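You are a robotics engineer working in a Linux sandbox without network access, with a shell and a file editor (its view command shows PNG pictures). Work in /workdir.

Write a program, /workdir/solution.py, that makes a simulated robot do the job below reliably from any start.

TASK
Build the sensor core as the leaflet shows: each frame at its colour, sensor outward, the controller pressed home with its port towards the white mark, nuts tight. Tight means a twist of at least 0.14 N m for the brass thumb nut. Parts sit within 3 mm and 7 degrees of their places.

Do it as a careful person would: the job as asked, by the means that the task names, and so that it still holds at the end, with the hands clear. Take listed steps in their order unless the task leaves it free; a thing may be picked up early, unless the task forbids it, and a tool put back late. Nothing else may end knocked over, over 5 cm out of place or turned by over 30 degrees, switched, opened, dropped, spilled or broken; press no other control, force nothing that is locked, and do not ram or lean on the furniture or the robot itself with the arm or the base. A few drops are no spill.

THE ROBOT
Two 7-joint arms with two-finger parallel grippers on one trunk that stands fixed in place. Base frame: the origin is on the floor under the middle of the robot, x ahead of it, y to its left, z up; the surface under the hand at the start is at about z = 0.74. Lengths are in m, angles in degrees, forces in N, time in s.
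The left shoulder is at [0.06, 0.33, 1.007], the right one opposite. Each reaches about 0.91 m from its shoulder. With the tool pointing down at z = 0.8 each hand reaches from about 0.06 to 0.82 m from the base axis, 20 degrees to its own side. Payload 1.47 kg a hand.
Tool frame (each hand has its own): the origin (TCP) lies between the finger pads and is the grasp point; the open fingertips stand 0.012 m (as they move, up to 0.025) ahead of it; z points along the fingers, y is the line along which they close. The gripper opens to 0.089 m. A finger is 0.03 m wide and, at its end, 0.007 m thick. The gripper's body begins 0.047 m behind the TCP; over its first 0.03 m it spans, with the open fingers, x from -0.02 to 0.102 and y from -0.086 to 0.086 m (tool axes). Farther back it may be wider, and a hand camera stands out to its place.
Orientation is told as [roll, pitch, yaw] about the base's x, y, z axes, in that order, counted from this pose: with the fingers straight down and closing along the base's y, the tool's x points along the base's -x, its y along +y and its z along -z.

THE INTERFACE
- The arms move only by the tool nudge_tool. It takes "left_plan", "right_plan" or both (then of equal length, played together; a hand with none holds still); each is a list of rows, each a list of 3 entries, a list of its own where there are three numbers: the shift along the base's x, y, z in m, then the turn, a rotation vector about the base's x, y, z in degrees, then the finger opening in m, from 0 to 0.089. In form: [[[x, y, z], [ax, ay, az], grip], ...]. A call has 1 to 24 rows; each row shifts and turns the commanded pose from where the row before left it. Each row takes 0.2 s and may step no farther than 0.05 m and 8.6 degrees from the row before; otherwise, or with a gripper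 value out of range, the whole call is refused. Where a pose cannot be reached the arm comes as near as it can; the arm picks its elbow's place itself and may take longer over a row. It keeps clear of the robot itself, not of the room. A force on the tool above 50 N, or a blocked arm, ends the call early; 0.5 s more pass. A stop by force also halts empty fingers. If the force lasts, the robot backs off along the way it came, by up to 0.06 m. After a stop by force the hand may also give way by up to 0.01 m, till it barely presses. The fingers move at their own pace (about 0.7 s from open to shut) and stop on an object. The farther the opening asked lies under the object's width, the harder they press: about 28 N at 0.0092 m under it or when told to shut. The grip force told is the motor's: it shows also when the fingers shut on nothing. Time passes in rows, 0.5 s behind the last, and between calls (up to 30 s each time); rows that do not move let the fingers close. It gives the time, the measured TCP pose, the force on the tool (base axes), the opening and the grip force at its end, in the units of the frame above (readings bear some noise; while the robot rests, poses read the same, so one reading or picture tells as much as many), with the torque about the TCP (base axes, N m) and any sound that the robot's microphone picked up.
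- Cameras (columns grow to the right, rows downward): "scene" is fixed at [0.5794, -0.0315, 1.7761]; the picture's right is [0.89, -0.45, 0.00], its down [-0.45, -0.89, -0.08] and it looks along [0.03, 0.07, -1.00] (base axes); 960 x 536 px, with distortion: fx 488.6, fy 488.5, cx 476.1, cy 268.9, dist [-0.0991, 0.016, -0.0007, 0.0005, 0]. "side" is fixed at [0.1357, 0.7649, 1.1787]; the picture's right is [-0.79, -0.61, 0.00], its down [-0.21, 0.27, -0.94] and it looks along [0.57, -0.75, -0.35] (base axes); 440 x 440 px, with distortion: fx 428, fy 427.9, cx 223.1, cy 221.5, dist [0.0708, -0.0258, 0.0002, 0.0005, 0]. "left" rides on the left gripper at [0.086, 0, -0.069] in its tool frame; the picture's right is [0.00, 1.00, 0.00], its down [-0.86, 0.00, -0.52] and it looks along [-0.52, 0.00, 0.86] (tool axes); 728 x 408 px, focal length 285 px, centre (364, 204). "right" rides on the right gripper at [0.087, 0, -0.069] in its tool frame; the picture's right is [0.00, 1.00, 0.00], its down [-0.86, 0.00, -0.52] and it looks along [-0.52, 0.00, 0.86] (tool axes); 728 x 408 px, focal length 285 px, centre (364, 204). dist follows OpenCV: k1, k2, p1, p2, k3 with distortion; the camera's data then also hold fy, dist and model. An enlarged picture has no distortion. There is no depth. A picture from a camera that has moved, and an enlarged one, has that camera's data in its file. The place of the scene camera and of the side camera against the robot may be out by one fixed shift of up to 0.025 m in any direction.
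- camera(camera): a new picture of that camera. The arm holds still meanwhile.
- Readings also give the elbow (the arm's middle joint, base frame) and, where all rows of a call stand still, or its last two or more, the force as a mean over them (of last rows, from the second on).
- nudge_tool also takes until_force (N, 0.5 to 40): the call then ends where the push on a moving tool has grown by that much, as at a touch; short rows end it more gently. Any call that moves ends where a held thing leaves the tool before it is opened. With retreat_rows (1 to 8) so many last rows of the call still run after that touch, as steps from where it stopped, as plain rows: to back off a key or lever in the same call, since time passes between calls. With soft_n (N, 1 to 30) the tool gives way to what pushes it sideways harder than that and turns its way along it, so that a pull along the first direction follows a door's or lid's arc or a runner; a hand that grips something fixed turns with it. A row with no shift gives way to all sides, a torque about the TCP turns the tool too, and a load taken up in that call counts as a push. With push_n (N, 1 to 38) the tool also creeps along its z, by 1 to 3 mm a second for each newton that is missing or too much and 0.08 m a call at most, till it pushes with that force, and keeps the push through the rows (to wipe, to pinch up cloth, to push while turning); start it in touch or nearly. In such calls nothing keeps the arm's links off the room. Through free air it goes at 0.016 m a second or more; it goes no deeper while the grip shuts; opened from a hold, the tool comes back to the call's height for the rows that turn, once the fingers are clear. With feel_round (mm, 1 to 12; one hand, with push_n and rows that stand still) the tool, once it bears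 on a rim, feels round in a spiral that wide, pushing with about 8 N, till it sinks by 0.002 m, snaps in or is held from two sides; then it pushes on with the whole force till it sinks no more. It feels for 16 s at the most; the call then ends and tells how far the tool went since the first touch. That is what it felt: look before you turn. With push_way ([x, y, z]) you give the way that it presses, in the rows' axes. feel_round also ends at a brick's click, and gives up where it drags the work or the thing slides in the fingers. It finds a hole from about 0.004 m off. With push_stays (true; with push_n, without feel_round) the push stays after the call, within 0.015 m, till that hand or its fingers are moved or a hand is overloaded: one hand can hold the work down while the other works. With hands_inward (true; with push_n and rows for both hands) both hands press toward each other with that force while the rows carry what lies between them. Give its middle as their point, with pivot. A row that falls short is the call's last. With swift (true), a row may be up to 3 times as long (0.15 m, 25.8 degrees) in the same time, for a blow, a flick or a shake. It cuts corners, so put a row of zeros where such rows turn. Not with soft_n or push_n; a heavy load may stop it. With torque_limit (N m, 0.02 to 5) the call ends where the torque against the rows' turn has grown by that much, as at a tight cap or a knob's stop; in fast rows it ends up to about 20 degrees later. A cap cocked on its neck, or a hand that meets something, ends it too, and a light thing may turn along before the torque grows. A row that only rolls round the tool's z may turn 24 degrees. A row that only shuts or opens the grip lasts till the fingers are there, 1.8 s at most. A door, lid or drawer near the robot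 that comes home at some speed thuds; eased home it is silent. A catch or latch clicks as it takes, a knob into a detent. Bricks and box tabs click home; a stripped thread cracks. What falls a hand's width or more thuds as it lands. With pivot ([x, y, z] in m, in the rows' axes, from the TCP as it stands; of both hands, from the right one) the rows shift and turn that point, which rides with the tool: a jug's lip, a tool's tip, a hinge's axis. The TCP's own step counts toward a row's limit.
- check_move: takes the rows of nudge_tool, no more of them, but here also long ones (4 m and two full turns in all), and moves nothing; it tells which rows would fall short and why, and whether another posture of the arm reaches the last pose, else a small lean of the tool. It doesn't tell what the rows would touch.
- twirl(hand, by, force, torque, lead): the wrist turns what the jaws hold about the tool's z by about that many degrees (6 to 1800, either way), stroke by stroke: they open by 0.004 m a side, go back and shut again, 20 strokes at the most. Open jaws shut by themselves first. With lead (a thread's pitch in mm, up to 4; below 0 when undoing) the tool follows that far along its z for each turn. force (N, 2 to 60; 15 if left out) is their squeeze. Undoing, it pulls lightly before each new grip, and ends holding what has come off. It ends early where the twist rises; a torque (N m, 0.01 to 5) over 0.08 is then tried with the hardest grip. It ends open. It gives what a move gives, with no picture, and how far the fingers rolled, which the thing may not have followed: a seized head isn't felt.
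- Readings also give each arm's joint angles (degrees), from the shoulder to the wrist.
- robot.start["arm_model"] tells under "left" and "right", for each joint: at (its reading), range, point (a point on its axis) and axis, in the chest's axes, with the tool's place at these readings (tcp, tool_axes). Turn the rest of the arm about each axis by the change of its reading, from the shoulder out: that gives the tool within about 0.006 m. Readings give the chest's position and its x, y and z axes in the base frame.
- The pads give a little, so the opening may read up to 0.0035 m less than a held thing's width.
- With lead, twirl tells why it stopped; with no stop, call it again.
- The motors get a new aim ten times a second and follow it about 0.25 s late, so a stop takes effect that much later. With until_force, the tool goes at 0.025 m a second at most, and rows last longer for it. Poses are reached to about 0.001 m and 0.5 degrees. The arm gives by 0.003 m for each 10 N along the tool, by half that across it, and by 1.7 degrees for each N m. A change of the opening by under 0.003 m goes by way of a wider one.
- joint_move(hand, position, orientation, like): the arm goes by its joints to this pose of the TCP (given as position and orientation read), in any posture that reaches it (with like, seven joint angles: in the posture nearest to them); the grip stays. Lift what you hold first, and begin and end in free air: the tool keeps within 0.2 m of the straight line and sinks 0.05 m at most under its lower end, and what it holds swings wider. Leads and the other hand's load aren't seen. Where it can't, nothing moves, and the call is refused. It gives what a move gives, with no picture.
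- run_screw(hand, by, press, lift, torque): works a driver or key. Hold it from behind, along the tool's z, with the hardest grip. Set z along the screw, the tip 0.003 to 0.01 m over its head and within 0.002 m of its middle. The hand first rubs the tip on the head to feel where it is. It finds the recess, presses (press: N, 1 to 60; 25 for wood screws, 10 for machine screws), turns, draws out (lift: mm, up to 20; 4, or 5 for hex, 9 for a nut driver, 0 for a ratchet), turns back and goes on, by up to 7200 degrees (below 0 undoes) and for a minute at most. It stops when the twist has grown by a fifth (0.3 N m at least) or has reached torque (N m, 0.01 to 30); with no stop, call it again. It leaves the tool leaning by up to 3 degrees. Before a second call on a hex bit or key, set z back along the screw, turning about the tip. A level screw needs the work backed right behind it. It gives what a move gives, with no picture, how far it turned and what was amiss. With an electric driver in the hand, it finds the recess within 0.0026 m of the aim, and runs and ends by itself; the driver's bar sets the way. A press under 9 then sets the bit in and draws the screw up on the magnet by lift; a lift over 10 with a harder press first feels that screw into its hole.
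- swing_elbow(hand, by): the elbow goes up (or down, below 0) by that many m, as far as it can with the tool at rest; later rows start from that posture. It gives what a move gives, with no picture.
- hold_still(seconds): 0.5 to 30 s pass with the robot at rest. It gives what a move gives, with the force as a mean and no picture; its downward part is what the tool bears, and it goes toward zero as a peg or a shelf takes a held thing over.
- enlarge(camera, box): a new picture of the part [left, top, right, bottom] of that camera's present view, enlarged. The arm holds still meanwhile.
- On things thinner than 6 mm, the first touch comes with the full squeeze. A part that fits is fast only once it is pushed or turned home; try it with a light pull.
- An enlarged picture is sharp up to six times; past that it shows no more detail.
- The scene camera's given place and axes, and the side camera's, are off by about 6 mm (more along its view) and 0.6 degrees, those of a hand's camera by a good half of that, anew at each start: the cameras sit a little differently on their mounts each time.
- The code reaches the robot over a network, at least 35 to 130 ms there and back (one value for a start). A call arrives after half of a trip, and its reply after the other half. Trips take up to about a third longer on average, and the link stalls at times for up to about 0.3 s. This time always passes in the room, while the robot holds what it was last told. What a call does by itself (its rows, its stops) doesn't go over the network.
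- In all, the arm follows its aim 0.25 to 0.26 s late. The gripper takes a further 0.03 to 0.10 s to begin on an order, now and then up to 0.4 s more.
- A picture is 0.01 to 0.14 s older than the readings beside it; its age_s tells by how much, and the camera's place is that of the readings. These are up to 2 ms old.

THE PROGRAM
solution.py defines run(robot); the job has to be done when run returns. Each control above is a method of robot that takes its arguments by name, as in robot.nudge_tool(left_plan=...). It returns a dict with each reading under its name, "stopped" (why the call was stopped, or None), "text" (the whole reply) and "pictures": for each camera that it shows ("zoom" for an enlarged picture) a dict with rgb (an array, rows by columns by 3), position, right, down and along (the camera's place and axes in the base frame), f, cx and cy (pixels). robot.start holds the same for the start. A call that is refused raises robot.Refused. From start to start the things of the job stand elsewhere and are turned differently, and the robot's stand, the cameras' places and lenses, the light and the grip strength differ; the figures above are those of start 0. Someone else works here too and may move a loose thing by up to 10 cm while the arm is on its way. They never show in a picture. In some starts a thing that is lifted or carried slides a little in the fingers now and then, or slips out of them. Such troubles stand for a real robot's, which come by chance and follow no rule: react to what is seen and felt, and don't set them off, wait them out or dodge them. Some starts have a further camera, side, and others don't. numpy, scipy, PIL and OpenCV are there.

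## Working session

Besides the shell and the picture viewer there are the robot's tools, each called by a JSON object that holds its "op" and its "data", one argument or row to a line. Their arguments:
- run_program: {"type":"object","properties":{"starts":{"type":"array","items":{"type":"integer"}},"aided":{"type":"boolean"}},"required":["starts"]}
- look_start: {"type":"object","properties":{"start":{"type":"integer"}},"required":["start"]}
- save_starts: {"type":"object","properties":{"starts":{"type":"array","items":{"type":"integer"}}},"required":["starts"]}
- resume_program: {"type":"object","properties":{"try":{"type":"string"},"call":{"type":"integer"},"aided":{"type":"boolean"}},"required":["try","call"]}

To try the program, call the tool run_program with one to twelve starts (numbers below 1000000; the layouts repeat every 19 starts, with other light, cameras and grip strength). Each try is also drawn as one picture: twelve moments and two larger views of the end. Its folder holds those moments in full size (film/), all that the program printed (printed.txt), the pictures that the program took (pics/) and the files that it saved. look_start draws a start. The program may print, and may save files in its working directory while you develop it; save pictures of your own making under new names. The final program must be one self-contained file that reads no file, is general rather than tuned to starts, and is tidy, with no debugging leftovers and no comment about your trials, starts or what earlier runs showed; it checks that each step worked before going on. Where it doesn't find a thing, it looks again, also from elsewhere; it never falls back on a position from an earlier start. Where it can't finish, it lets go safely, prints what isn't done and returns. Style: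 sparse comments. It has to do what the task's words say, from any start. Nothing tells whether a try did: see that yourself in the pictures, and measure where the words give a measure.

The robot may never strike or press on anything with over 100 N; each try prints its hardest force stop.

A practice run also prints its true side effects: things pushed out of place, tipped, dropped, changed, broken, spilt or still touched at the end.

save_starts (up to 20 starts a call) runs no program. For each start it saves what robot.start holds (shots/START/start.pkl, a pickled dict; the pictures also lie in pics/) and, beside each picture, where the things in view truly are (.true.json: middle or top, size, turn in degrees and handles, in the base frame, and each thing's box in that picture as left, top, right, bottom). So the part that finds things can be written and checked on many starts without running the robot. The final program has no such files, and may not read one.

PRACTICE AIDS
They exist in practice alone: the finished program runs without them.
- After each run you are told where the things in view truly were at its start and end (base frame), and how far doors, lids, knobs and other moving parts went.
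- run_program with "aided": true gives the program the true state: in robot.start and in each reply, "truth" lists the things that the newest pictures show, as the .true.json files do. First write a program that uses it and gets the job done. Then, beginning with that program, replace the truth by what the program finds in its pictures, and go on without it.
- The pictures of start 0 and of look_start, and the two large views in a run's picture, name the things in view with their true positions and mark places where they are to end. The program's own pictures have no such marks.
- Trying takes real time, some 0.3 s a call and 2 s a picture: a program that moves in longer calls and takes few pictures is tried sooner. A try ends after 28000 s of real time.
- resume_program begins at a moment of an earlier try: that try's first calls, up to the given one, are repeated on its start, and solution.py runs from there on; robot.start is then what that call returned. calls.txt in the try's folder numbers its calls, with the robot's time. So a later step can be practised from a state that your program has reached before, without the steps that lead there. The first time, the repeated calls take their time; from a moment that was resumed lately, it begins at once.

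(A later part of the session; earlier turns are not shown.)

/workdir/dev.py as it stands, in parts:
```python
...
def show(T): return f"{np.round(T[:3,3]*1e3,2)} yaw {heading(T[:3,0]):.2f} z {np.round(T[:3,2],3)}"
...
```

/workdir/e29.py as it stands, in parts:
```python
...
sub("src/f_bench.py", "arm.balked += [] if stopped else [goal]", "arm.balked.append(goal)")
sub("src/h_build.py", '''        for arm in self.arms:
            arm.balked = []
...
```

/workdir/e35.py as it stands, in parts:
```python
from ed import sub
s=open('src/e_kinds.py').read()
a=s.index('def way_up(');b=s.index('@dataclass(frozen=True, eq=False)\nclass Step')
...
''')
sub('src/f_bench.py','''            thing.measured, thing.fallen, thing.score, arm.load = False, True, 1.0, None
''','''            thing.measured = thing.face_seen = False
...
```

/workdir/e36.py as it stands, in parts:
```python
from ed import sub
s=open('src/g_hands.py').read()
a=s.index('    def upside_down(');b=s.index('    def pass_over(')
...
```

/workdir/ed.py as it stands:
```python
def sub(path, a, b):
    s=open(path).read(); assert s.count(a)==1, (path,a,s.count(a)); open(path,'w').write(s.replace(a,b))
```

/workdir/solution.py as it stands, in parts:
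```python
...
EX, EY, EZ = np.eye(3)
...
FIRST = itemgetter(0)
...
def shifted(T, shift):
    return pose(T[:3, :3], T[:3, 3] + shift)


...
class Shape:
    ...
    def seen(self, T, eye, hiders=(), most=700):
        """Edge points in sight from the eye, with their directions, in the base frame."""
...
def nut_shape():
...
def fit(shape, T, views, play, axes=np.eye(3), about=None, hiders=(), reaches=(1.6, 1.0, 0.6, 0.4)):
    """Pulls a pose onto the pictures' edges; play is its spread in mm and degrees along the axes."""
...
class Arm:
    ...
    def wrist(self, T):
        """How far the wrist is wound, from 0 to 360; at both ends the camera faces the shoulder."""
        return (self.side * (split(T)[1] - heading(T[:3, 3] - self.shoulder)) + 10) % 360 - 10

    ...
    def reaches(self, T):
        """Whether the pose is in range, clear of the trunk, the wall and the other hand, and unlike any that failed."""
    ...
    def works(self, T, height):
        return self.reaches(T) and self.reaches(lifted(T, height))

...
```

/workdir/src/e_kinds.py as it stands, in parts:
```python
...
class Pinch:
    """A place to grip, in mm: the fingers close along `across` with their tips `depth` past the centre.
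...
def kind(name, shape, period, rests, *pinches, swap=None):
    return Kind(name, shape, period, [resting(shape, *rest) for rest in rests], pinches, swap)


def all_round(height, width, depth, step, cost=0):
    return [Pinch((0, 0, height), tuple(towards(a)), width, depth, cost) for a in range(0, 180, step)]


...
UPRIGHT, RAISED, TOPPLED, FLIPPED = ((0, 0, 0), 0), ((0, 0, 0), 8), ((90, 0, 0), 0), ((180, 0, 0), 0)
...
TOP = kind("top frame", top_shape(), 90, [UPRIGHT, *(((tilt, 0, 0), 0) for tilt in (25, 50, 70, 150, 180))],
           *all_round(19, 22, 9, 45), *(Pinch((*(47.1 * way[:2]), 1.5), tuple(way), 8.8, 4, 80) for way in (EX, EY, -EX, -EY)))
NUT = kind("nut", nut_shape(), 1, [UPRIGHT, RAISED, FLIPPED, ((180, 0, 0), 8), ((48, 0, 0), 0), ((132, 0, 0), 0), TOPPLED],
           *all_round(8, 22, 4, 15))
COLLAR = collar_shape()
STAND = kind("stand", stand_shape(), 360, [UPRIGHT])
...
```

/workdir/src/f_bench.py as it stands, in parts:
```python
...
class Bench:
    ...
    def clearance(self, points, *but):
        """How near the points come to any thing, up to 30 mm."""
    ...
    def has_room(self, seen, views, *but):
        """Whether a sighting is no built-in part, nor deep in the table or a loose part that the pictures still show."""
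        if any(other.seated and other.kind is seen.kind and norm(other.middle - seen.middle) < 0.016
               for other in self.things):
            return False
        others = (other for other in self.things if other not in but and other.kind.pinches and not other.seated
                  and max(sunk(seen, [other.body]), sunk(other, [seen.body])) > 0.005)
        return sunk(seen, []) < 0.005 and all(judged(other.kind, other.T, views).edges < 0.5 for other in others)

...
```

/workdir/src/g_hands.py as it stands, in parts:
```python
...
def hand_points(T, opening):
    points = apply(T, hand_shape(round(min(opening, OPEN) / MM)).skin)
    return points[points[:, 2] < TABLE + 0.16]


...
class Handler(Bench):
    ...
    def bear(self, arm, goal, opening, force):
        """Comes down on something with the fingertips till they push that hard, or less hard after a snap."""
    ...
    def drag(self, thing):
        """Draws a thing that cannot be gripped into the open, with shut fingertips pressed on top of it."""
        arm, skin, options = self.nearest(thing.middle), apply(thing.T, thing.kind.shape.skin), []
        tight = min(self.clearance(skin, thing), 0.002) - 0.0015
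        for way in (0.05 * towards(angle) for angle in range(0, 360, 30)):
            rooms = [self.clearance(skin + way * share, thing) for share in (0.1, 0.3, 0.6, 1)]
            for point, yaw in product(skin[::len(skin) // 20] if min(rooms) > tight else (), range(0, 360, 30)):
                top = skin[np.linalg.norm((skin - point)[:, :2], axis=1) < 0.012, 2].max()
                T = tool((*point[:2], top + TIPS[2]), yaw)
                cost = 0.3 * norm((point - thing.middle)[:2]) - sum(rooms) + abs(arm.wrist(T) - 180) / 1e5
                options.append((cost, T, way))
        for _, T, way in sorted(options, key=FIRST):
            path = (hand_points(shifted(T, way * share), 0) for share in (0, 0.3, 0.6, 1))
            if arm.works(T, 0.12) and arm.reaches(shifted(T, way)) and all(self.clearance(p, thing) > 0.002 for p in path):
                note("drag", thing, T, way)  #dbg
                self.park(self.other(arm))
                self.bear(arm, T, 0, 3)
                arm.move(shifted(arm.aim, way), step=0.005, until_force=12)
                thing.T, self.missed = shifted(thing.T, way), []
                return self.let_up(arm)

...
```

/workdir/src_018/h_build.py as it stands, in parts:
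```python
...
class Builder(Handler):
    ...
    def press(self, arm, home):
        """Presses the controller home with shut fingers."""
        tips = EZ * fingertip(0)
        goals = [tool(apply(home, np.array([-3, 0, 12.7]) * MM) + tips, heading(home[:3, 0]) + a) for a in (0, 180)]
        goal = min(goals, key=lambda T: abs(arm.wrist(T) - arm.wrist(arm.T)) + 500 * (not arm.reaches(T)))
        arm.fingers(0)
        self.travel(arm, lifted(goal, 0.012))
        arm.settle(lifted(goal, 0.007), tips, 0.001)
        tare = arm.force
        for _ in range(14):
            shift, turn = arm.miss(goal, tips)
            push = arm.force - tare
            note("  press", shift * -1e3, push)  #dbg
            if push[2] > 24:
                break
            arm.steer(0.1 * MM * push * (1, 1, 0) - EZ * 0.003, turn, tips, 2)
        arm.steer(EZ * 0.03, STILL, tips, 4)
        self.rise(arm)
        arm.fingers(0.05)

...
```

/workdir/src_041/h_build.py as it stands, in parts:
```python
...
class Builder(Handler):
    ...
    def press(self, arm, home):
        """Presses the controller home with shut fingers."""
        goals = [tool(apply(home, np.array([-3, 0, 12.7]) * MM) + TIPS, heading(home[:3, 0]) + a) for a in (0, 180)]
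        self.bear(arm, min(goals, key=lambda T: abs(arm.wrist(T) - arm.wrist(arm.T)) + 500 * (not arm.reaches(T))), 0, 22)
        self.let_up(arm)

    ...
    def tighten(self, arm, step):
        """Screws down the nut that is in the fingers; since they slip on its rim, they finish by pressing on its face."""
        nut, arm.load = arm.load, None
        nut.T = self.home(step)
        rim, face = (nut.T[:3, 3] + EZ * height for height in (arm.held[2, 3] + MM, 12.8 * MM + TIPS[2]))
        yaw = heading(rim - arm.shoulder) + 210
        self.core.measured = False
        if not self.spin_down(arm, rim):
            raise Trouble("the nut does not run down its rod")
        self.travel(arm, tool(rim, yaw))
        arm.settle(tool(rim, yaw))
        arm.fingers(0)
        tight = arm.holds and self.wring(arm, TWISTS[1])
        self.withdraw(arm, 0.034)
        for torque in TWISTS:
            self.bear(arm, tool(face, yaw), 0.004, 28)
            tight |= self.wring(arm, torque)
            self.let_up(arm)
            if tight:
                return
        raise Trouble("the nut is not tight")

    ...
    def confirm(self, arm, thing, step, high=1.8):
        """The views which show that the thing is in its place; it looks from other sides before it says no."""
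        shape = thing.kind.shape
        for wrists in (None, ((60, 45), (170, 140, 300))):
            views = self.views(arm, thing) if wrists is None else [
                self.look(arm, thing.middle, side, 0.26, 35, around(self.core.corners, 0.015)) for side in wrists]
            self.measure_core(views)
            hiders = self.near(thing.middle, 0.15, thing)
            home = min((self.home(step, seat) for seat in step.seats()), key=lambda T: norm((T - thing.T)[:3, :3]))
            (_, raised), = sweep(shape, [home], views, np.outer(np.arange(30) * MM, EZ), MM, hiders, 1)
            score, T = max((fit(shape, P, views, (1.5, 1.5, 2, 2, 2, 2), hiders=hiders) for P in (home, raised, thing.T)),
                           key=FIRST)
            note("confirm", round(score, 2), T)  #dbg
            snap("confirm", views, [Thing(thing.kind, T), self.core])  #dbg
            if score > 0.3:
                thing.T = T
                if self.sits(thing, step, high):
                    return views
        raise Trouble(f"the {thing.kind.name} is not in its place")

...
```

```bash
cd /workdir && cat > e37.py <<'E'
from ed import sub
sub('src/f_bench.py','"""Whether a sighting is no built-in part, nor deep in the table or a loose part that the pictures still show."""','"""Whether a sighting is no built-in part, nor deep in the table or in a loose part that is still seen."""')
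sub('src/g_hands.py','''            path = (hand_points(shifted(T, way * share), 0) for share in (0, 0.3, 0.6, 1))
            if arm.works(T, 0.12) and arm.reaches(shifted(T, way)) and all(self.clearance(p, thing) > 0.002 for p in path):
''','''            free = (self.clearance(hand_points(shifted(T, way * part), 0), thing) > 0.002 for part in (0, 0.3, 0.6, 1))
            if arm.works(T, 0.12) and arm.reaches(shifted(T, way)) and all(free):
''')
sub('src/h_build.py','''        self.bear(arm, min(goals, key=lambda T: abs(arm.wrist(T) - arm.wrist(arm.T)) + 500 * (not arm.reaches(T))), 0, 22)
''','''        goal = min(goals, key=lambda T: abs(arm.wrist(T) - arm.wrist(arm.T)) + 500 * (not arm.reaches(T)))
        self.bear(arm, goal, 0, 22)
''')
sub('src/h_build.py','"""Screws down the nut that is in the fingers; since they slip on its rim, they finish by pressing on its face."""','"""Screws down the nut in the fingers; since they slip on its rim, they finish by pressing on its face."""')
sub('src/h_build.py','''            score, T = max((fit(shape, P, views, (1.5, 1.5, 2, 2, 2, 2), hiders=hiders) for P in (home, raised, thing.T)),
                           key=FIRST)
''','''            fits = (fit(shape, P, views, (1.5, 1.5, 2, 2, 2, 2), hiders=hiders) for P in (home, raised, thing.T))
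            score, T = max(fits, key=FIRST)
''')
sub('src/e_kinds.py','''           *all_round(19, 22, 9, 45), *(Pinch((*(47.1 * way[:2]), 1.5), tuple(way), 8.8, 4, 80) for way in (EX, EY, -EX, -EY)))
''','''           *all_round(19, 22, 9, 45),
           *(Pinch((*(47.1 * way[:2]), 1.5), tuple(way), 8.8, 4, 80) for way in (EX, EY, -EX, -EY)))
''')
sub('src/e_kinds.py','''NUT = kind("nut", nut_shape(), 1, [UPRIGHT, RAISED, FLIPPED, ((180, 0, 0), 8), ((48, 0, 0), 0), ((132, 0, 0), 0), TOPPLED],
''','''NUT = kind("nut", nut_shape(), 1,
           [UPRIGHT, RAISED, FLIPPED, ((180, 0, 0), 8), ((48, 0, 0), 0), ((132, 0, 0), 0), TOPPLED],
''')
E
python3 e37.py && ./mk final; awk 'length>120' solution.py | wc -l; grep -n -E "note\(|snap\(|#dbg|open\(|pickle|import " solution.py; diff final_041.py solution.py | wc -l; cp solution.py final_045.py; rm -rf src_045; cp -r src src_045
```

```text
unused []
0
2:import math
3:from dataclasses import dataclass, replace
4:from functools import cached_property, lru_cache
5:from itertools import chain, compress, permutations, product, takewhile
6:from operator import itemgetter
8:import cv2
9:import numpy as np
10:from scipy.spatial.transform import Rotation
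89
```

{"op": "run_program", "data": {
  "starts": [74,75,76,77,79,81,82,83,84,86,87,88]
}}

```text
start 74: the program ran to its end; ended at 2192 s after 1181 calls; force stops 0; side effects: none; picture: runs/045_start74/film.png
truly, at the start (base frame, m): core base middle [0.511, 0.117, 0.793], turned -147.0 degrees; yellow sensor frame middle [0.535, 0.368, 0.786], turned 0.0 degrees; red sensor frame middle [0.535, 0.324, 0.786], turned 0.0 degrees; green sensor frame middle [0.535, 0.28, 0.786], turned 0.0 degrees; blue sensor frame middle [0.535, 0.236, 0.786], turned 0.0 degrees; black corner post middle [0.57, -0.089, 0.79], turned -92.0 degrees; black corner post middle [0.569, -0.137, 0.79], turned -92.0 degrees; black corner post middle [0.567, -0.184, 0.79], turned -92.0 degrees; black corner post middle [0.566, -0.232, 0.79], turned -92.0 degrees; orange battery pack middle [0.708, -0.058, 0.748], turned 90.0 degrees; drive motor middle [0.462, 0.431, 0.753], turned -114.0 degrees; green deck board middle [0.682, -0.166, 0.755], turned -116.0 degrees; top frame middle [0.664, 0.359, 0.755], turned -86.0 degrees; brass thumb nut middle [0.538, 0.0, 0.746], turned 62.0 degrees; brass thumb nut middle [0.379, -0.044, 0.746], turned -124.0 degrees; brass thumb nut middle [0.387, -0.147, 0.746], turned -129.0 degrees
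truly, at the end (base frame, m): core base middle [0.49, 0.099, 0.793], turned -165.0 degrees; yellow sensor frame middle [0.442, 0.086, 0.79], turned -74.0 degrees; red sensor frame middle [0.477, 0.146, 0.79], turned -165.0 degrees; green sensor frame middle [0.504, 0.052, 0.79], turned 15.0 degrees; blue sensor frame middle [0.538, 0.112, 0.79], turned 106.0 degrees; black corner post middle [0.458, 0.042, 0.79], turned -163.0 degrees; black corner post middle [0.549, 0.067, 0.79], turned -165.0 degrees; black corner post middle [0.523, 0.157, 0.79], turned -161.0 degrees; black corner post middle [0.432, 0.132, 0.79], turned -166.0 degrees; orange battery pack middle [0.485, 0.117, 0.756], turned -164.0 degrees; drive motor middle [0.496, 0.081, 0.761], turned -164.0 degrees; green deck board middle [0.49, 0.099, 0.785], turned -165.0 degrees; top frame middle [0.491, 0.099, 0.847], turned 105.0 degrees; brass thumb nut middle [0.433, 0.132, 0.841], turned 103.0 degrees; brass thumb nut middle [0.523, 0.157, 0.841], turned -40.0 degrees; brass thumb nut middle [0.548, 0.066, 0.841], turned -51.0 degrees
The sensor core is built.

start 75: the program ran to its end; ended at 1981 s after 1133 calls; force stops 0; side effects: none; picture: runs/045_start75/film.png
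truly, at the start (base frame, m): core base middle [0.496, 0.027, 0.793], turned -55.0 degrees; yellow sensor frame middle [0.465, 0.351, 0.786], turned 3.0 degrees; red sensor frame middle [0.467, 0.307, 0.786], turned 3.0 degrees; green sensor frame middle [0.469, 0.263, 0.786], turned 3.0 degrees; blue sensor frame middle [0.472, 0.219, 0.786], turned 3.0 degrees; black corner post middle [0.56, -0.124, 0.79], turned -89.0 degrees; black corner post middle [0.561, -0.172, 0.79], turned -89.0 degrees; black corner post middle [0.562, -0.22, 0.79], turned -89.0 degrees; black corner post middle [0.564, -0.268, 0.79], turned -89.0 degrees; orange battery pack middle [0.707, -0.053, 0.748], turned -32.0 degrees; drive motor middle [0.573, 0.172, 0.753], turned -153.0 degrees; green deck board middle [0.714, -0.242, 0.755], turned -91.0 degrees; top frame middle [0.64, 0.317, 0.755], turned -70.0 degrees; brass thumb nut middle [0.488, -0.122, 0.754], turned -175.0 degrees; brass thumb nut middle [0.314, -0.069, 0.746], turned 133.0 degrees; brass thumb nut middle [0.324, -0.217, 0.746], turned 90.0 degrees
truly, at the end (base frame, m): core base middle [0.496, 0.027, 0.793], turned -55.0 degrees; yellow sensor frame middle [0.525, -0.014, 0.79], turned 35.0 degrees; red sensor frame middle [0.456, -0.002, 0.79], turned -54.0 degrees; green sensor frame middle [0.536, 0.055, 0.79], turned 126.0 degrees; blue sensor frame middle [0.468, 0.067, 0.79], turned -145.0 degrees; black corner post middle [0.562, 0.015, 0.79], turned -144.0 degrees; black corner post middle [0.507, 0.092, 0.79], turned -146.0 degrees; black corner post middle [0.431, 0.038, 0.79], turned -147.0 degrees; black corner post middle [0.485, -0.039, 0.79], turned -146.0 degrees; orange battery pack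 middle [0.48, 0.016, 0.756], turned -55.0 degrees; drive motor middle [0.512, 0.038, 0.761], turned 125.0 degrees; green deck board middle [0.496, 0.027, 0.785], turned -55.0 degrees; top frame middle [0.496, 0.026, 0.847], turned 125.0 degrees; brass thumb nut middle [0.485, -0.039, 0.841], turned -157.0 degrees; brass thumb nut middle [0.562, 0.016, 0.841], turned 6.0 degrees; brass thumb nut middle [0.508, 0.092, 0.841], turned 41.0 degrees
The sensor core is built.

start 76: the program ran to its end; ended at 2435 s after 1347 calls; force stops 0; side effects: none; picture: runs/045_start76/film.png
truly, at the start (base frame, m): core base middle [0.623, 0.12, 0.793], turned -177.0 degrees; yellow sensor frame middle [0.586, 0.371, 0.786], turned 11.0 degrees; red sensor frame middle [0.594, 0.328, 0.786], turned 11.0 degrees; green sensor frame middle [0.603, 0.285, 0.786], turned 11.0 degrees; blue sensor frame middle [0.611, 0.241, 0.786], turned 11.0 degrees; black corner post middle [0.661, -0.103, 0.79], turned -90.0 degrees; black corner post middle [0.661, -0.151, 0.79], turned -90.0 degrees; black corner post middle [0.661, -0.199, 0.79], turned -90.0 degrees; black corner post middle [0.661, -0.247, 0.79], turned -90.0 degrees; orange battery pack middle [0.654, -0.01, 0.748], turned -163.0 degrees; drive motor middle [0.766, 0.435, 0.753], turned 158.0 degrees; green deck board middle [0.772, -0.171, 0.755], turned -90.0 degrees; top frame middle [0.778, 0.292, 0.755], turned 82.0 degrees; brass thumb nut middle [0.422, -0.032, 0.746], turned 149.0 degrees; brass thumb nut middle [0.469, -0.079, 0.746], turned -30.0 degrees; brass thumb nut middle [0.578, -0.23, 0.75], turned 151.0 degrees
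truly, at the end (base frame, m): core base middle [0.51, 0.078, 0.793], turned 179.0 degrees; yellow sensor frame middle [0.46, 0.078, 0.79], turned -91.0 degrees; red sensor frame middle [0.511, 0.127, 0.79], turned 179.0 degrees; green sensor frame middle [0.509, 0.028, 0.79], turned -1.0 degrees; blue sensor frame middle [0.559, 0.077, 0.79], turned 89.0 degrees; black corner post middle [0.462, 0.031, 0.79], turned -91.0 degrees; black corner post middle [0.557, 0.124, 0.79], turned -91.0 degrees; black corner post middle [0.464, 0.126, 0.79], turned -90.0 degrees; black corner post middle [0.556, 0.03, 0.79], turned 179.0 degrees; orange battery pack middle [0.51, 0.096, 0.756], turned 179.0 degrees; drive motor middle [0.509, 0.059, 0.761], turned -1.0 degrees; green deck board middle [0.51, 0.078, 0.785], turned 179.0 degrees; top frame middle [0.51, 0.077, 0.847], turned 89.0 degrees; brass thumb nut middle [0.556, 0.03, 0.841], turned -100.0 degrees; brass thumb nut middle [0.462, 0.031, 0.841], turned 106.0 degrees; brass thumb nut middle [0.463, 0.125, 0.841], turned -72.0 degrees
Trying again: the fingers did not close on the top frame.
The sensor core is built.

start 77: the program ran to its end; ended at 2049 s after 1130 calls; force stops 0; side effects: none; picture: runs/045_start77/film.png
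truly, at the start (base frame, m): core base middle [0.59, -0.11, 0.793], turned -79.0 degrees; yellow sensor frame middle [0.422, 0.211, 0.786], turned 26.0 degrees; red sensor frame middle [0.442, 0.172, 0.786], turned 26.0 degrees; green sensor frame middle [0.461, 0.132, 0.786], turned 26.0 degrees; blue sensor frame middle [0.481, 0.093, 0.786], turned 26.0 degrees; black corner post middle [0.46, -0.167, 0.79], turned -98.0 degrees; black corner post middle [0.453, -0.215, 0.79], turned -98.0 degrees; black corner post middle [0.447, -0.262, 0.79], turned -98.0 degrees; black corner post middle [0.44, -0.31, 0.79], turned -98.0 degrees; orange battery pack middle [0.422, -0.02, 0.748], turned 81.0 degrees; drive motor middle [0.618, 0.012, 0.753], turned -180.0 degrees; green deck board middle [0.704, -0.345, 0.755], turned -94.0 degrees; top frame middle [0.62, 0.199, 0.755], turned 85.0 degrees; brass thumb nut middle [0.408, -0.16, 0.754], turned -98.0 degrees; brass thumb nut middle [0.611, -0.218, 0.746], turned -55.0 degrees; brass thumb nut middle [0.395, -0.255, 0.754], turned -98.0 degrees
truly, at the end (base frame, m): core base middle [0.53, -0.062, 0.793], turned -125.0 degrees; yellow sensor frame middle [0.502, -0.102, 0.79], turned -35.0 degrees; red sensor frame middle [0.49, -0.034, 0.79], turned -125.0 degrees; green sensor frame middle [0.571, -0.09, 0.79], turned 55.0 degrees; blue sensor frame middle [0.559, -0.021, 0.79], turned 145.0 degrees; black corner post middle [0.541, -0.127, 0.79], turned -124.0 degrees; black corner post middle [0.595, -0.05, 0.79], turned -127.0 degrees; black corner post middle [0.519, 0.004, 0.79], turned -125.0 degrees; black corner post middle [0.464, -0.073, 0.79], turned -125.0 degrees; orange battery pack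 middle [0.515, -0.05, 0.756], turned -125.0 degrees; drive motor middle [0.546, -0.073, 0.761], turned 55.0 degrees; green deck board middle [0.53, -0.062, 0.785], turned -125.0 degrees; top frame middle [0.53, -0.062, 0.847], turned -35.0 degrees; brass thumb nut middle [0.464, -0.073, 0.841], turned 44.0 degrees; brass thumb nut middle [0.595, -0.05, 0.841], turned -104.0 degrees; brass thumb nut middle [0.519, 0.004, 0.841], turned 48.0 degrees
The sensor core is built.

start 79: the program ran to its end; ended at 3066 s after 1402 calls; force stops 0; side effects: none; picture: runs/045_start79/film.png
truly, at the start (base frame, m): core base middle [0.423, 0.124, 0.793], turned -79.0 degrees; yellow sensor frame middle [0.512, 0.404, 0.786], turned -2.0 degrees; red sensor frame middle [0.51, 0.36, 0.786], turned -2.0 degrees; green sensor frame middle [0.508, 0.316, 0.786], turned -2.0 degrees; blue sensor frame middle [0.506, 0.272, 0.786], turned -2.0 degrees; black corner post middle [0.581, -0.089, 0.79], turned -93.0 degrees; black corner post middle [0.578, -0.136, 0.79], turned -93.0 degrees; black corner post middle [0.576, -0.184, 0.79], turned -93.0 degrees; black corner post middle [0.574, -0.232, 0.79], turned -93.0 degrees; orange battery pack middle [0.481, -0.004, 0.748], turned -117.0 degrees; drive motor middle [0.557, 0.072, 0.753], turned -57.0 degrees; green deck board middle [0.732, -0.13, 0.755], turned -86.0 degrees; top frame middle [0.64, 0.347, 0.755], turned -91.0 degrees; brass thumb nut middle [0.421, -0.112, 0.746], turned -81.0 degrees; brass thumb nut middle [0.357, -0.077, 0.746], turned 173.0 degrees; brass thumb nut middle [0.416, -0.328, 0.746], turned -73.0 degrees
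truly, at the end (base frame, m): core base middle [0.423, 0.124, 0.793], turned -78.0 degrees; yellow sensor frame middle [0.434, 0.076, 0.79], turned 12.0 degrees; red sensor frame middle [0.375, 0.114, 0.79], turned -78.0 degrees; green sensor frame middle [0.471, 0.134, 0.79], turned 102.0 degrees; blue sensor frame middle [0.413, 0.172, 0.79], turned -168.0 degrees; black corner post middle [0.479, 0.088, 0.79], turned 103.0 degrees; black corner post middle [0.459, 0.18, 0.79], turned -77.0 degrees; black corner post middle [0.367, 0.16, 0.79], turned -79.0 degrees; black corner post middle [0.387, 0.069, 0.79], turned 7.0 degrees; orange battery pack middle [0.405, 0.12, 0.756], turned -78.0 degrees; drive motor middle [0.442, 0.128, 0.761], turned 101.0 degrees; green deck board middle [0.423, 0.124, 0.785], turned -78.0 degrees; top frame middle [0.423, 0.125, 0.847], turned 12.0 degrees; brass thumb nut middle [0.421, -0.112, 0.746], turned -81.0 degrees; brass thumb nut middle [0.357, -0.077, 0.746], turned 173.0 degrees; brass thumb nut middle [0.416, -0.328, 0.746], turned -73.0 degrees
Trying again: the post slipped out of the fingers.
Going back: the controller is not in its place.
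Trying again: the controller cannot be gripped where it lies.
Trying again: the controller cannot be gripped where it lies.
Trying again: the controller is no longer where it was.
Trying again: the controller cannot be gripped where it lies.
Trying again: the controller cannot be gripped where it lies.
Trying again: the controller cannot be gripped where it lies.
Trying again: the controller cannot be gripped where it lies.
Trying again: the controller cannot be gripped where it lies.
Trying again: the controller cannot be gripped where it lies.
Trying again: the controller cannot be gripped where it lies.
Trying again: the controller cannot be gripped where it lies.
Trying again: the controller cannot be gripped where it lies.
Trying again: the controller cannot be gripped where it lies.
Trying again: the controller cannot be gripped where it lies.
Trying again: the controller cannot be gripped where it lies.
Trying again: the controller cannot be gripped where it lies.
Trying again: the controller cannot be gripped where it lies.
Trying again: the controller cannot be gripped where it lies.
Trying again: the controller cannot be gripped where it lies.
Trying again: the controller cannot be gripped where it lies.
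Trying again: the controller cannot be gripped where it lies.
Trying again: the controller cannot be gripped where it lies.
Trying again: the controller cannot be gripped where it lies.
Trying again: the controller cannot be gripped where it lies.
Stopped: trying again did not help.
Not done: controller, nut, nut, nut, nut.

start 81: the program ran to its end; ended at 2428 s after 1384 calls; force stops 0; side effects: none; picture: runs/045_start81/film.png
truly, at the start (base frame, m): core base middle [0.408, 0.136, 0.793], turned 65.0 degrees; yellow sensor frame middle [0.451, 0.419, 0.786], turned 21.0 degrees; red sensor frame middle [0.466, 0.378, 0.786], turned 21.0 degrees; green sensor frame middle [0.482, 0.337, 0.786], turned 21.0 degrees; blue sensor frame middle [0.497, 0.296, 0.786], turned 21.0 degrees; black corner post middle [0.527, -0.068, 0.79], turned -96.0 degrees; black corner post middle [0.522, -0.116, 0.79], turned -96.0 degrees; black corner post middle [0.517, -0.164, 0.79], turned -96.0 degrees; black corner post middle [0.511, -0.211, 0.79], turned -96.0 degrees; orange battery pack middle [0.698, -0.026, 0.748], turned 131.0 degrees; drive motor middle [0.737, 0.21, 0.753], turned 159.0 degrees; green deck board middle [0.681, -0.143, 0.755], turned -115.0 degrees; top frame middle [0.669, 0.361, 0.755], turned 7.0 degrees; brass thumb nut middle [0.707, 0.149, 0.746], turned -18.0 degrees; brass thumb nut middle [0.539, 0.002, 0.746], turned -46.0 degrees; brass thumb nut middle [0.462, -0.084, 0.754], turned -53.0 degrees
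truly, at the end (base frame, m): core base middle [0.41, 0.138, 0.793], turned 33.0 degrees; yellow sensor frame middle [0.452, 0.166, 0.79], turned 123.0 degrees; red sensor frame middle [0.438, 0.097, 0.79], turned 33.0 degrees; green sensor frame middle [0.384, 0.179, 0.79], turned -146.0 degrees; blue sensor frame middle [0.369, 0.111, 0.79], turned -56.0 degrees; black corner post middle [0.424, 0.204, 0.79], turned 34.0 degrees; black corner post middle [0.346, 0.152, 0.79], turned 123.0 degrees; black corner post middle [0.397, 0.073, 0.79], turned -147.0 degrees; black corner post middle [0.476, 0.125, 0.79], turned -147.0 degrees; orange battery pack middle [0.421, 0.123, 0.756], turned 33.0 degrees; drive motor middle [0.4, 0.155, 0.761], turned 33.0 degrees; green deck board middle [0.41, 0.138, 0.785], turned 33.0 degrees; top frame middle [0.41, 0.138, 0.847], turned -57.0 degrees; brass thumb nut middle [0.475, 0.125, 0.841], turned -48.0 degrees; brass thumb nut middle [0.397, 0.073, 0.841], turned 91.0 degrees; brass thumb nut middle [0.424, 0.204, 0.841], turned -170.0 degrees
Trying again: the battery slipped out of the fingers.
Trying again: the left hand did not get there.
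Also, the left hand did not get there.
Trying again: there is no room to lay the battery down.
Trying again: there is no room to lay the battery down.
Also, there is no room to lay the battery down.
Trying again: there is no room to lay the battery down.
Trying again: there is no room to lay the battery down.
Also, there is no room to lay the battery down.
Trying again: there is no room to lay the battery down.
Trying again: there is no room to lay the battery down.
Also, there is no room to lay the battery down.
Trying again: the battery slipped out of the fingers.
Trying again: the fingers met something beside the battery.
The sensor core is built.

start 82: the program ran to its end; ended at 2064 s after 1158 calls; force stops 0; side effects: none; picture: runs/045_start82/film.png
truly, at the start (base frame, m): core base middle [0.616, -0.027, 0.793], turned 97.0 degrees; yellow sensor frame middle [0.435, 0.25, 0.786], turned 35.0 degrees; red sensor frame middle [0.46, 0.214, 0.786], turned 35.0 degrees; green sensor frame middle [0.486, 0.177, 0.786], turned 35.0 degrees; blue sensor frame middle [0.511, 0.141, 0.786], turned 35.0 degrees; black corner post middle [0.631, -0.232, 0.79], turned -93.0 degrees; black corner post middle [0.629, -0.279, 0.79], turned -93.0 degrees; black corner post middle [0.626, -0.327, 0.79], turned -93.0 degrees; black corner post middle [0.624, -0.375, 0.79], turned -93.0 degrees; orange battery pack middle [0.415, -0.008, 0.748], turned 156.0 degrees; drive motor middle [0.655, 0.273, 0.753], turned 161.0 degrees; green deck board middle [0.757, -0.283, 0.755], turned -59.0 degrees; top frame middle [0.729, 0.147, 0.755], turned -94.0 degrees; brass thumb nut middle [0.573, -0.138, 0.746], turned 98.0 degrees; brass thumb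 nut middle [0.4, -0.16, 0.746], turned 117.0 degrees; brass thumb nut middle [0.574, -0.325, 0.754], turned -93.0 degrees
truly, at the end (base frame, m): core base middle [0.572, 0.0, 0.793], turned 96.0 degrees; yellow sensor frame middle [0.567, 0.048, 0.79], turned -174.0 degrees; red sensor frame middle [0.621, 0.005, 0.79], turned 95.0 degrees; green sensor frame middle [0.522, -0.006, 0.79], turned -84.0 degrees; blue sensor frame middle [0.577, -0.05, 0.79], turned 6.0 degrees; black corner post middle [0.52, 0.041, 0.79], turned -178.0 degrees; black corner post middle [0.529, -0.052, 0.79], turned -84.0 degrees; black corner post middle [0.623, -0.042, 0.79], turned -172.0 degrees; black corner post middle [0.614, 0.051, 0.79], turned -82.0 degrees; orange battery pack middle [0.59, 0.001, 0.756], turned 96.0 degrees; drive motor middle [0.552, -0.002, 0.761], turned 96.0 degrees; green deck board middle [0.572, 0.0, 0.785], turned 96.0 degrees; top frame middle [0.571, -0.001, 0.847], turned 96.0 degrees; brass thumb nut middle [0.614, 0.051, 0.841], turned -135.0 degrees; brass thumb nut middle [0.53, -0.052, 0.841], turned 110.0 degrees; brass thumb nut middle [0.623, -0.042, 0.841], turned 142.0 degrees
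The sensor core is built.

start 83: the program ran to its end; ended at 2348 s after 1282 calls; force stops 0; side effects: none; picture: runs/045_start83/film.png
truly, at the start (base frame, m): core base middle [0.686, 0.015, 0.793], turned -106.0 degrees; yellow sensor frame middle [0.554, 0.268, 0.786], turned 2.0 degrees; red sensor frame middle [0.555, 0.224, 0.786], turned 2.0 degrees; green sensor frame middle [0.556, 0.18, 0.786], turned 2.0 degrees; blue sensor frame middle [0.558, 0.136, 0.786], turned 2.0 degrees; black corner post middle [0.661, -0.203, 0.79], turned -90.0 degrees; black corner post middle [0.661, -0.251, 0.79], turned -90.0 degrees; black corner post middle [0.661, -0.299, 0.79], turned -90.0 degrees; black corner post middle [0.661, -0.347, 0.79], turned -90.0 degrees; orange battery pack middle [0.596, -0.46, 0.748], turned -93.0 degrees; drive motor middle [0.757, -0.17, 0.753], turned 83.0 degrees; green deck board middle [0.817, -0.283, 0.755], turned -68.0 degrees; top frame middle [0.735, 0.246, 0.755], turned -115.0 degrees; brass thumb nut middle [0.565, -0.114, 0.746], turned 7.0 degrees; brass thumb nut middle [0.479, -0.125, 0.746], turned 173.0 degrees; brass thumb nut middle [0.589, -0.258, 0.754], turned -109.0 degrees
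truly, at the end (base frame, m): core base middle [0.57, -0.001, 0.793], turned -107.0 degrees; yellow sensor frame middle [0.556, -0.047, 0.79], turned -17.0 degrees; red sensor frame middle [0.523, 0.014, 0.79], turned -107.0 degrees; green sensor frame middle [0.617, -0.015, 0.79], turned 73.0 degrees; blue sensor frame middle [0.585, 0.047, 0.79], turned 163.0 degrees; black corner post middle [0.601, -0.059, 0.79], turned -107.0 degrees; black corner post middle [0.629, 0.031, 0.79], turned -17.0 degrees; black corner post middle [0.539, 0.058, 0.79], turned -106.0 degrees; black corner post middle [0.511, -0.031, 0.79], turned 74.0 degrees; orange battery pack middle [0.552, 0.005, 0.756], turned -107.0 degrees; drive motor middle [0.589, -0.006, 0.761], turned 73.0 degrees; green deck board middle [0.57, -0.001, 0.785], turned -107.0 degrees; top frame middle [0.57, -0.001, 0.847], turned -107.0 degrees; brass thumb nut middle [0.511, -0.032, 0.841], turned 144.0 degrees; brass thumb nut middle [0.539, 0.058, 0.841], turned -86.0 degrees; brass thumb nut middle [0.628, 0.031, 0.841], turned 51.0 degrees
Trying again: the fingers did not close on the battery.
Trying again: the deck slipped out of the fingers.
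Trying again: the nut slipped out of the fingers.
The sensor core is built.

start 84: the program ran to its end; ended at 2105 s after 1226 calls; force stops 0; side effects: none; picture: runs/045_start84/film.png
truly, at the start (base frame, m): core base middle [0.445, 0.084, 0.793], turned 137.0 degrees; yellow sensor frame middle [0.452, 0.378, 0.786], turned -26.0 degrees; red sensor frame middle [0.433, 0.339, 0.786], turned -26.0 degrees; green sensor frame middle [0.414, 0.299, 0.786], turned -26.0 degrees; blue sensor frame middle [0.394, 0.26, 0.786], turned -26.0 degrees; black corner post middle [0.571, -0.045, 0.79], turned -86.0 degrees; black corner post middle [0.574, -0.093, 0.79], turned -86.0 degrees; black corner post middle [0.577, -0.141, 0.79], turned -86.0 degrees; black corner post middle [0.58, -0.188, 0.79], turned -86.0 degrees; orange battery pack middle [0.717, -0.033, 0.748], turned -39.0 degrees; drive motor middle [0.554, 0.51, 0.753], turned -77.0 degrees; green deck board middle [0.69, -0.139, 0.755], turned -64.0 degrees; top frame middle [0.652, 0.298, 0.755], turned -93.0 degrees; brass thumb nut middle [0.406, -0.115, 0.746], turned 28.0 degrees; brass thumb nut middle [0.392, -0.054, 0.746], turned -27.0 degrees; brass thumb nut middle [0.536, -0.136, 0.754], turned 162.0 degrees
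truly, at the end (base frame, m): core base middle [0.442, 0.083, 0.793], turned 136.0 degrees; yellow sensor frame middle [0.407, 0.118, 0.79], turned -134.0 degrees; red sensor frame middle [0.476, 0.119, 0.79], turned 136.0 degrees; green sensor frame middle [0.408, 0.049, 0.79], turned -44.0 degrees; blue sensor frame middle [0.478, 0.049, 0.79], turned 46.0 degrees; black corner post middle [0.375, 0.082, 0.79], turned 137.0 degrees; black corner post middle [0.443, 0.017, 0.79], turned -139.0 degrees; black corner post middle [0.509, 0.085, 0.79], turned -134.0 degrees; black corner post middle [0.441, 0.15, 0.79], turned -134.0 degrees; orange battery pack middle [0.455, 0.097, 0.756], turned 136.0 degrees; drive motor middle [0.429, 0.069, 0.761], turned 136.0 degrees; green deck board middle [0.442, 0.083, 0.785], turned 136.0 degrees; top frame middle [0.442, 0.084, 0.847], turned -44.0 degrees; brass thumb nut middle [0.376, 0.082, 0.841], turned -63.0 degrees; brass thumb nut middle [0.443, 0.017, 0.841], turned -11.0 degrees; brass thumb nut middle [0.441, 0.15, 0.841], turned -33.0 degrees
Trying again: the fingers met something beside the motor.
Trying again: the red frame slipped out of the fingers.
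Trying again: the fingers did not close on the red frame.
The sensor core is built.

start 86: the program ran to its end; ended at 2084 s after 1204 calls; force stops 0; side effects: none; picture: runs/045_start86/film.png
truly, at the start (base frame, m): core base middle [0.569, 0.068, 0.793], turned 176.0 degrees; yellow sensor frame middle [0.452, 0.384, 0.786], turned 9.0 degrees; red sensor frame middle [0.459, 0.341, 0.786], turned 9.0 degrees; green sensor frame middle [0.466, 0.297, 0.786], turned 9.0 degrees; blue sensor frame middle [0.473, 0.254, 0.786], turned 9.0 degrees; black corner post middle [0.586, -0.108, 0.79], turned -99.0 degrees; black corner post middle [0.579, -0.156, 0.79], turned -99.0 degrees; black corner post middle [0.571, -0.203, 0.79], turned -99.0 degrees; black corner post middle [0.564, -0.25, 0.79], turned -99.0 degrees; orange battery pack middle [0.752, -0.255, 0.748], turned 147.0 degrees; drive motor middle [0.445, 0.11, 0.753], turned -175.0 degrees; green deck board middle [0.695, -0.128, 0.755], turned -120.0 degrees; top frame middle [0.661, 0.262, 0.755], turned -46.0 degrees; brass thumb nut middle [0.415, -0.109, 0.746], turned 84.0 degrees; brass thumb nut middle [0.415, -0.05, 0.746], turned -73.0 degrees; brass thumb nut middle [0.52, -0.195, 0.754], turned -99.0 degrees
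truly, at the end (base frame, m): core base middle [0.55, 0.049, 0.793], turned -139.0 degrees; yellow sensor frame middle [0.513, 0.016, 0.79], turned -49.0 degrees; red sensor frame middle [0.518, 0.086, 0.79], turned -138.0 degrees; green sensor frame middle [0.583, 0.011, 0.79], turned 41.0 degrees; blue sensor frame middle [0.587, 0.081, 0.79], turned 131.0 degrees; black corner post middle [0.546, -0.018, 0.79], turned -139.0 degrees; black corner post middle [0.616, 0.044, 0.79], turned -136.0 degrees; black corner post middle [0.555, 0.115, 0.79], turned -139.0 degrees; black corner post middle [0.484, 0.053, 0.79], turned -141.0 degrees; orange battery pack middle [0.538, 0.063, 0.756], turned -139.0 degrees; drive motor middle [0.563, 0.034, 0.761], turned -133.0 degrees; green deck board middle [0.55, 0.048, 0.785], turned -139.0 degrees; top frame middle [0.55, 0.048, 0.847], turned 41.0 degrees; brass thumb nut middle [0.546, -0.018, 0.841], turned 48.0 degrees; brass thumb nut middle [0.554, 0.115, 0.841], turned 71.0 degrees; brass thumb nut middle [0.484, 0.053, 0.841], turned -120.0 degrees
Trying again: the post slipped out of the fingers.
The sensor core is built.

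start 87: the program ran to its end; ended at 2047 s after 1125 calls; force stops 0; side effects: none; picture: runs/045_start87/film.png
truly, at the start (base frame, m): core base middle [0.424, 0.057, 0.793], turned -80.0 degrees; yellow sensor frame middle [0.521, 0.362, 0.786], turned -11.0 degrees; red sensor frame middle [0.513, 0.318, 0.786], turned -11.0 degrees; green sensor frame middle [0.504, 0.275, 0.786], turned -11.0 degrees; blue sensor frame middle [0.496, 0.232, 0.786], turned -11.0 degrees; black corner post middle [0.534, -0.149, 0.79], turned -111.0 degrees; black corner post middle [0.517, -0.194, 0.79], turned -111.0 degrees; black corner post middle [0.5, -0.238, 0.79], turned -111.0 degrees; black corner post middle [0.483, -0.283, 0.79], turned -111.0 degrees; orange battery pack middle [0.742, -0.209, 0.748], turned -101.0 degrees; drive motor middle [0.604, -0.026, 0.753], turned -169.0 degrees; green deck board middle [0.616, -0.24, 0.755], turned -109.0 degrees; top frame middle [0.694, 0.213, 0.755], turned 100.0 degrees; brass thumb nut middle [0.595, -0.122, 0.746], turned 178.0 degrees; brass thumb nut middle [0.471, -0.157, 0.754], turned -7.0 degrees; brass thumb nut middle [0.452, -0.22, 0.754], turned -111.0 degrees
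truly, at the end (base frame, m): core base middle [0.424, 0.059, 0.793], turned -81.0 degrees; yellow sensor frame middle [0.432, 0.01, 0.79], turned 10.0 degrees; red sensor frame middle [0.375, 0.051, 0.79], turned -80.0 degrees; green sensor frame middle [0.473, 0.068, 0.79], turned 99.0 degrees; blue sensor frame middle [0.417, 0.107, 0.79], turned -170.0 degrees; black corner post middle [0.478, 0.02, 0.79], turned -82.0 degrees; black corner post middle [0.463, 0.113, 0.79], turned 10.0 degrees; black corner post middle [0.37, 0.098, 0.79], turned -85.0 degrees; black corner post middle [0.386, 0.005, 0.79], turned 99.0 degrees; orange battery pack middle [0.406, 0.057, 0.756], turned -81.0 degrees; drive motor middle [0.443, 0.063, 0.761], turned 99.0 degrees; green deck board middle [0.424, 0.059, 0.785], turned -81.0 degrees; top frame middle [0.424, 0.059, 0.847], turned -81.0 degrees; brass thumb nut middle [0.478, 0.02, 0.841], turned -142.0 degrees; brass thumb nut middle [0.37, 0.098, 0.841], turned 140.0 degrees; brass thumb nut middle [0.385, 0.005, 0.841], turned -85.0 degrees
The sensor core is built.

start 88: the program ran to its end; ended at 2173 s after 1235 calls; force stops 0; side effects: none; picture: runs/045_start88/film.png
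truly, at the start (base frame, m): core base middle [0.602, 0.02, 0.793], turned -87.0 degrees; yellow sensor frame middle [0.488, 0.343, 0.786], turned 21.0 degrees; red sensor frame middle [0.504, 0.302, 0.786], turned 21.0 degrees; green sensor frame middle [0.52, 0.261, 0.786], turned 21.0 degrees; blue sensor frame middle [0.536, 0.22, 0.786], turned 21.0 degrees; black corner post middle [0.611, -0.153, 0.79], turned -90.0 degrees; black corner post middle [0.611, -0.201, 0.79], turned -90.0 degrees; black corner post middle [0.611, -0.249, 0.79], turned -90.0 degrees; black corner post middle [0.611, -0.297, 0.79], turned -90.0 degrees; orange battery pack middle [0.466, -0.025, 0.748], turned 172.0 degrees; drive motor middle [0.707, -0.136, 0.753], turned -64.0 degrees; green deck board middle [0.761, -0.231, 0.755], turned -101.0 degrees; top frame middle [0.718, 0.252, 0.755], turned -110.0 degrees; brass thumb nut middle [0.376, -0.091, 0.746], turned 37.0 degrees; brass thumb nut middle [0.529, -0.241, 0.75], turned -128.0 degrees; brass thumb nut middle [0.499, -0.16, 0.746], turned 59.0 degrees
truly, at the end (base frame, m): core base middle [0.503, 0.079, 0.793], turned -106.0 degrees; yellow sensor frame middle [0.49, 0.031, 0.79], turned -16.0 degrees; red sensor frame middle [0.456, 0.093, 0.79], turned -107.0 degrees; green sensor frame middle [0.551, 0.065, 0.79], turned 73.0 degrees; blue sensor frame middle [0.518, 0.126, 0.79], turned 163.0 degrees; black corner post middle [0.535, 0.021, 0.79], turned -106.0 degrees; black corner post middle [0.562, 0.111, 0.79], turned -15.0 degrees; black corner post middle [0.472, 0.137, 0.79], turned -15.0 degrees; black corner post middle [0.445, 0.048, 0.79], turned -109.0 degrees; orange battery pack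 middle [0.485, 0.084, 0.756], turned -106.0 degrees; drive motor middle [0.522, 0.073, 0.761], turned -106.0 degrees; green deck board middle [0.504, 0.079, 0.785], turned -106.0 degrees; top frame middle [0.504, 0.079, 0.847], turned -16.0 degrees; brass thumb nut middle [0.535, 0.021, 0.841], turned -113.0 degrees; brass thumb nut middle [0.445, 0.048, 0.841], turned -147.0 degrees; brass thumb nut middle [0.562, 0.111, 0.841], turned -64.0 degrees
The sensor core is built.
```

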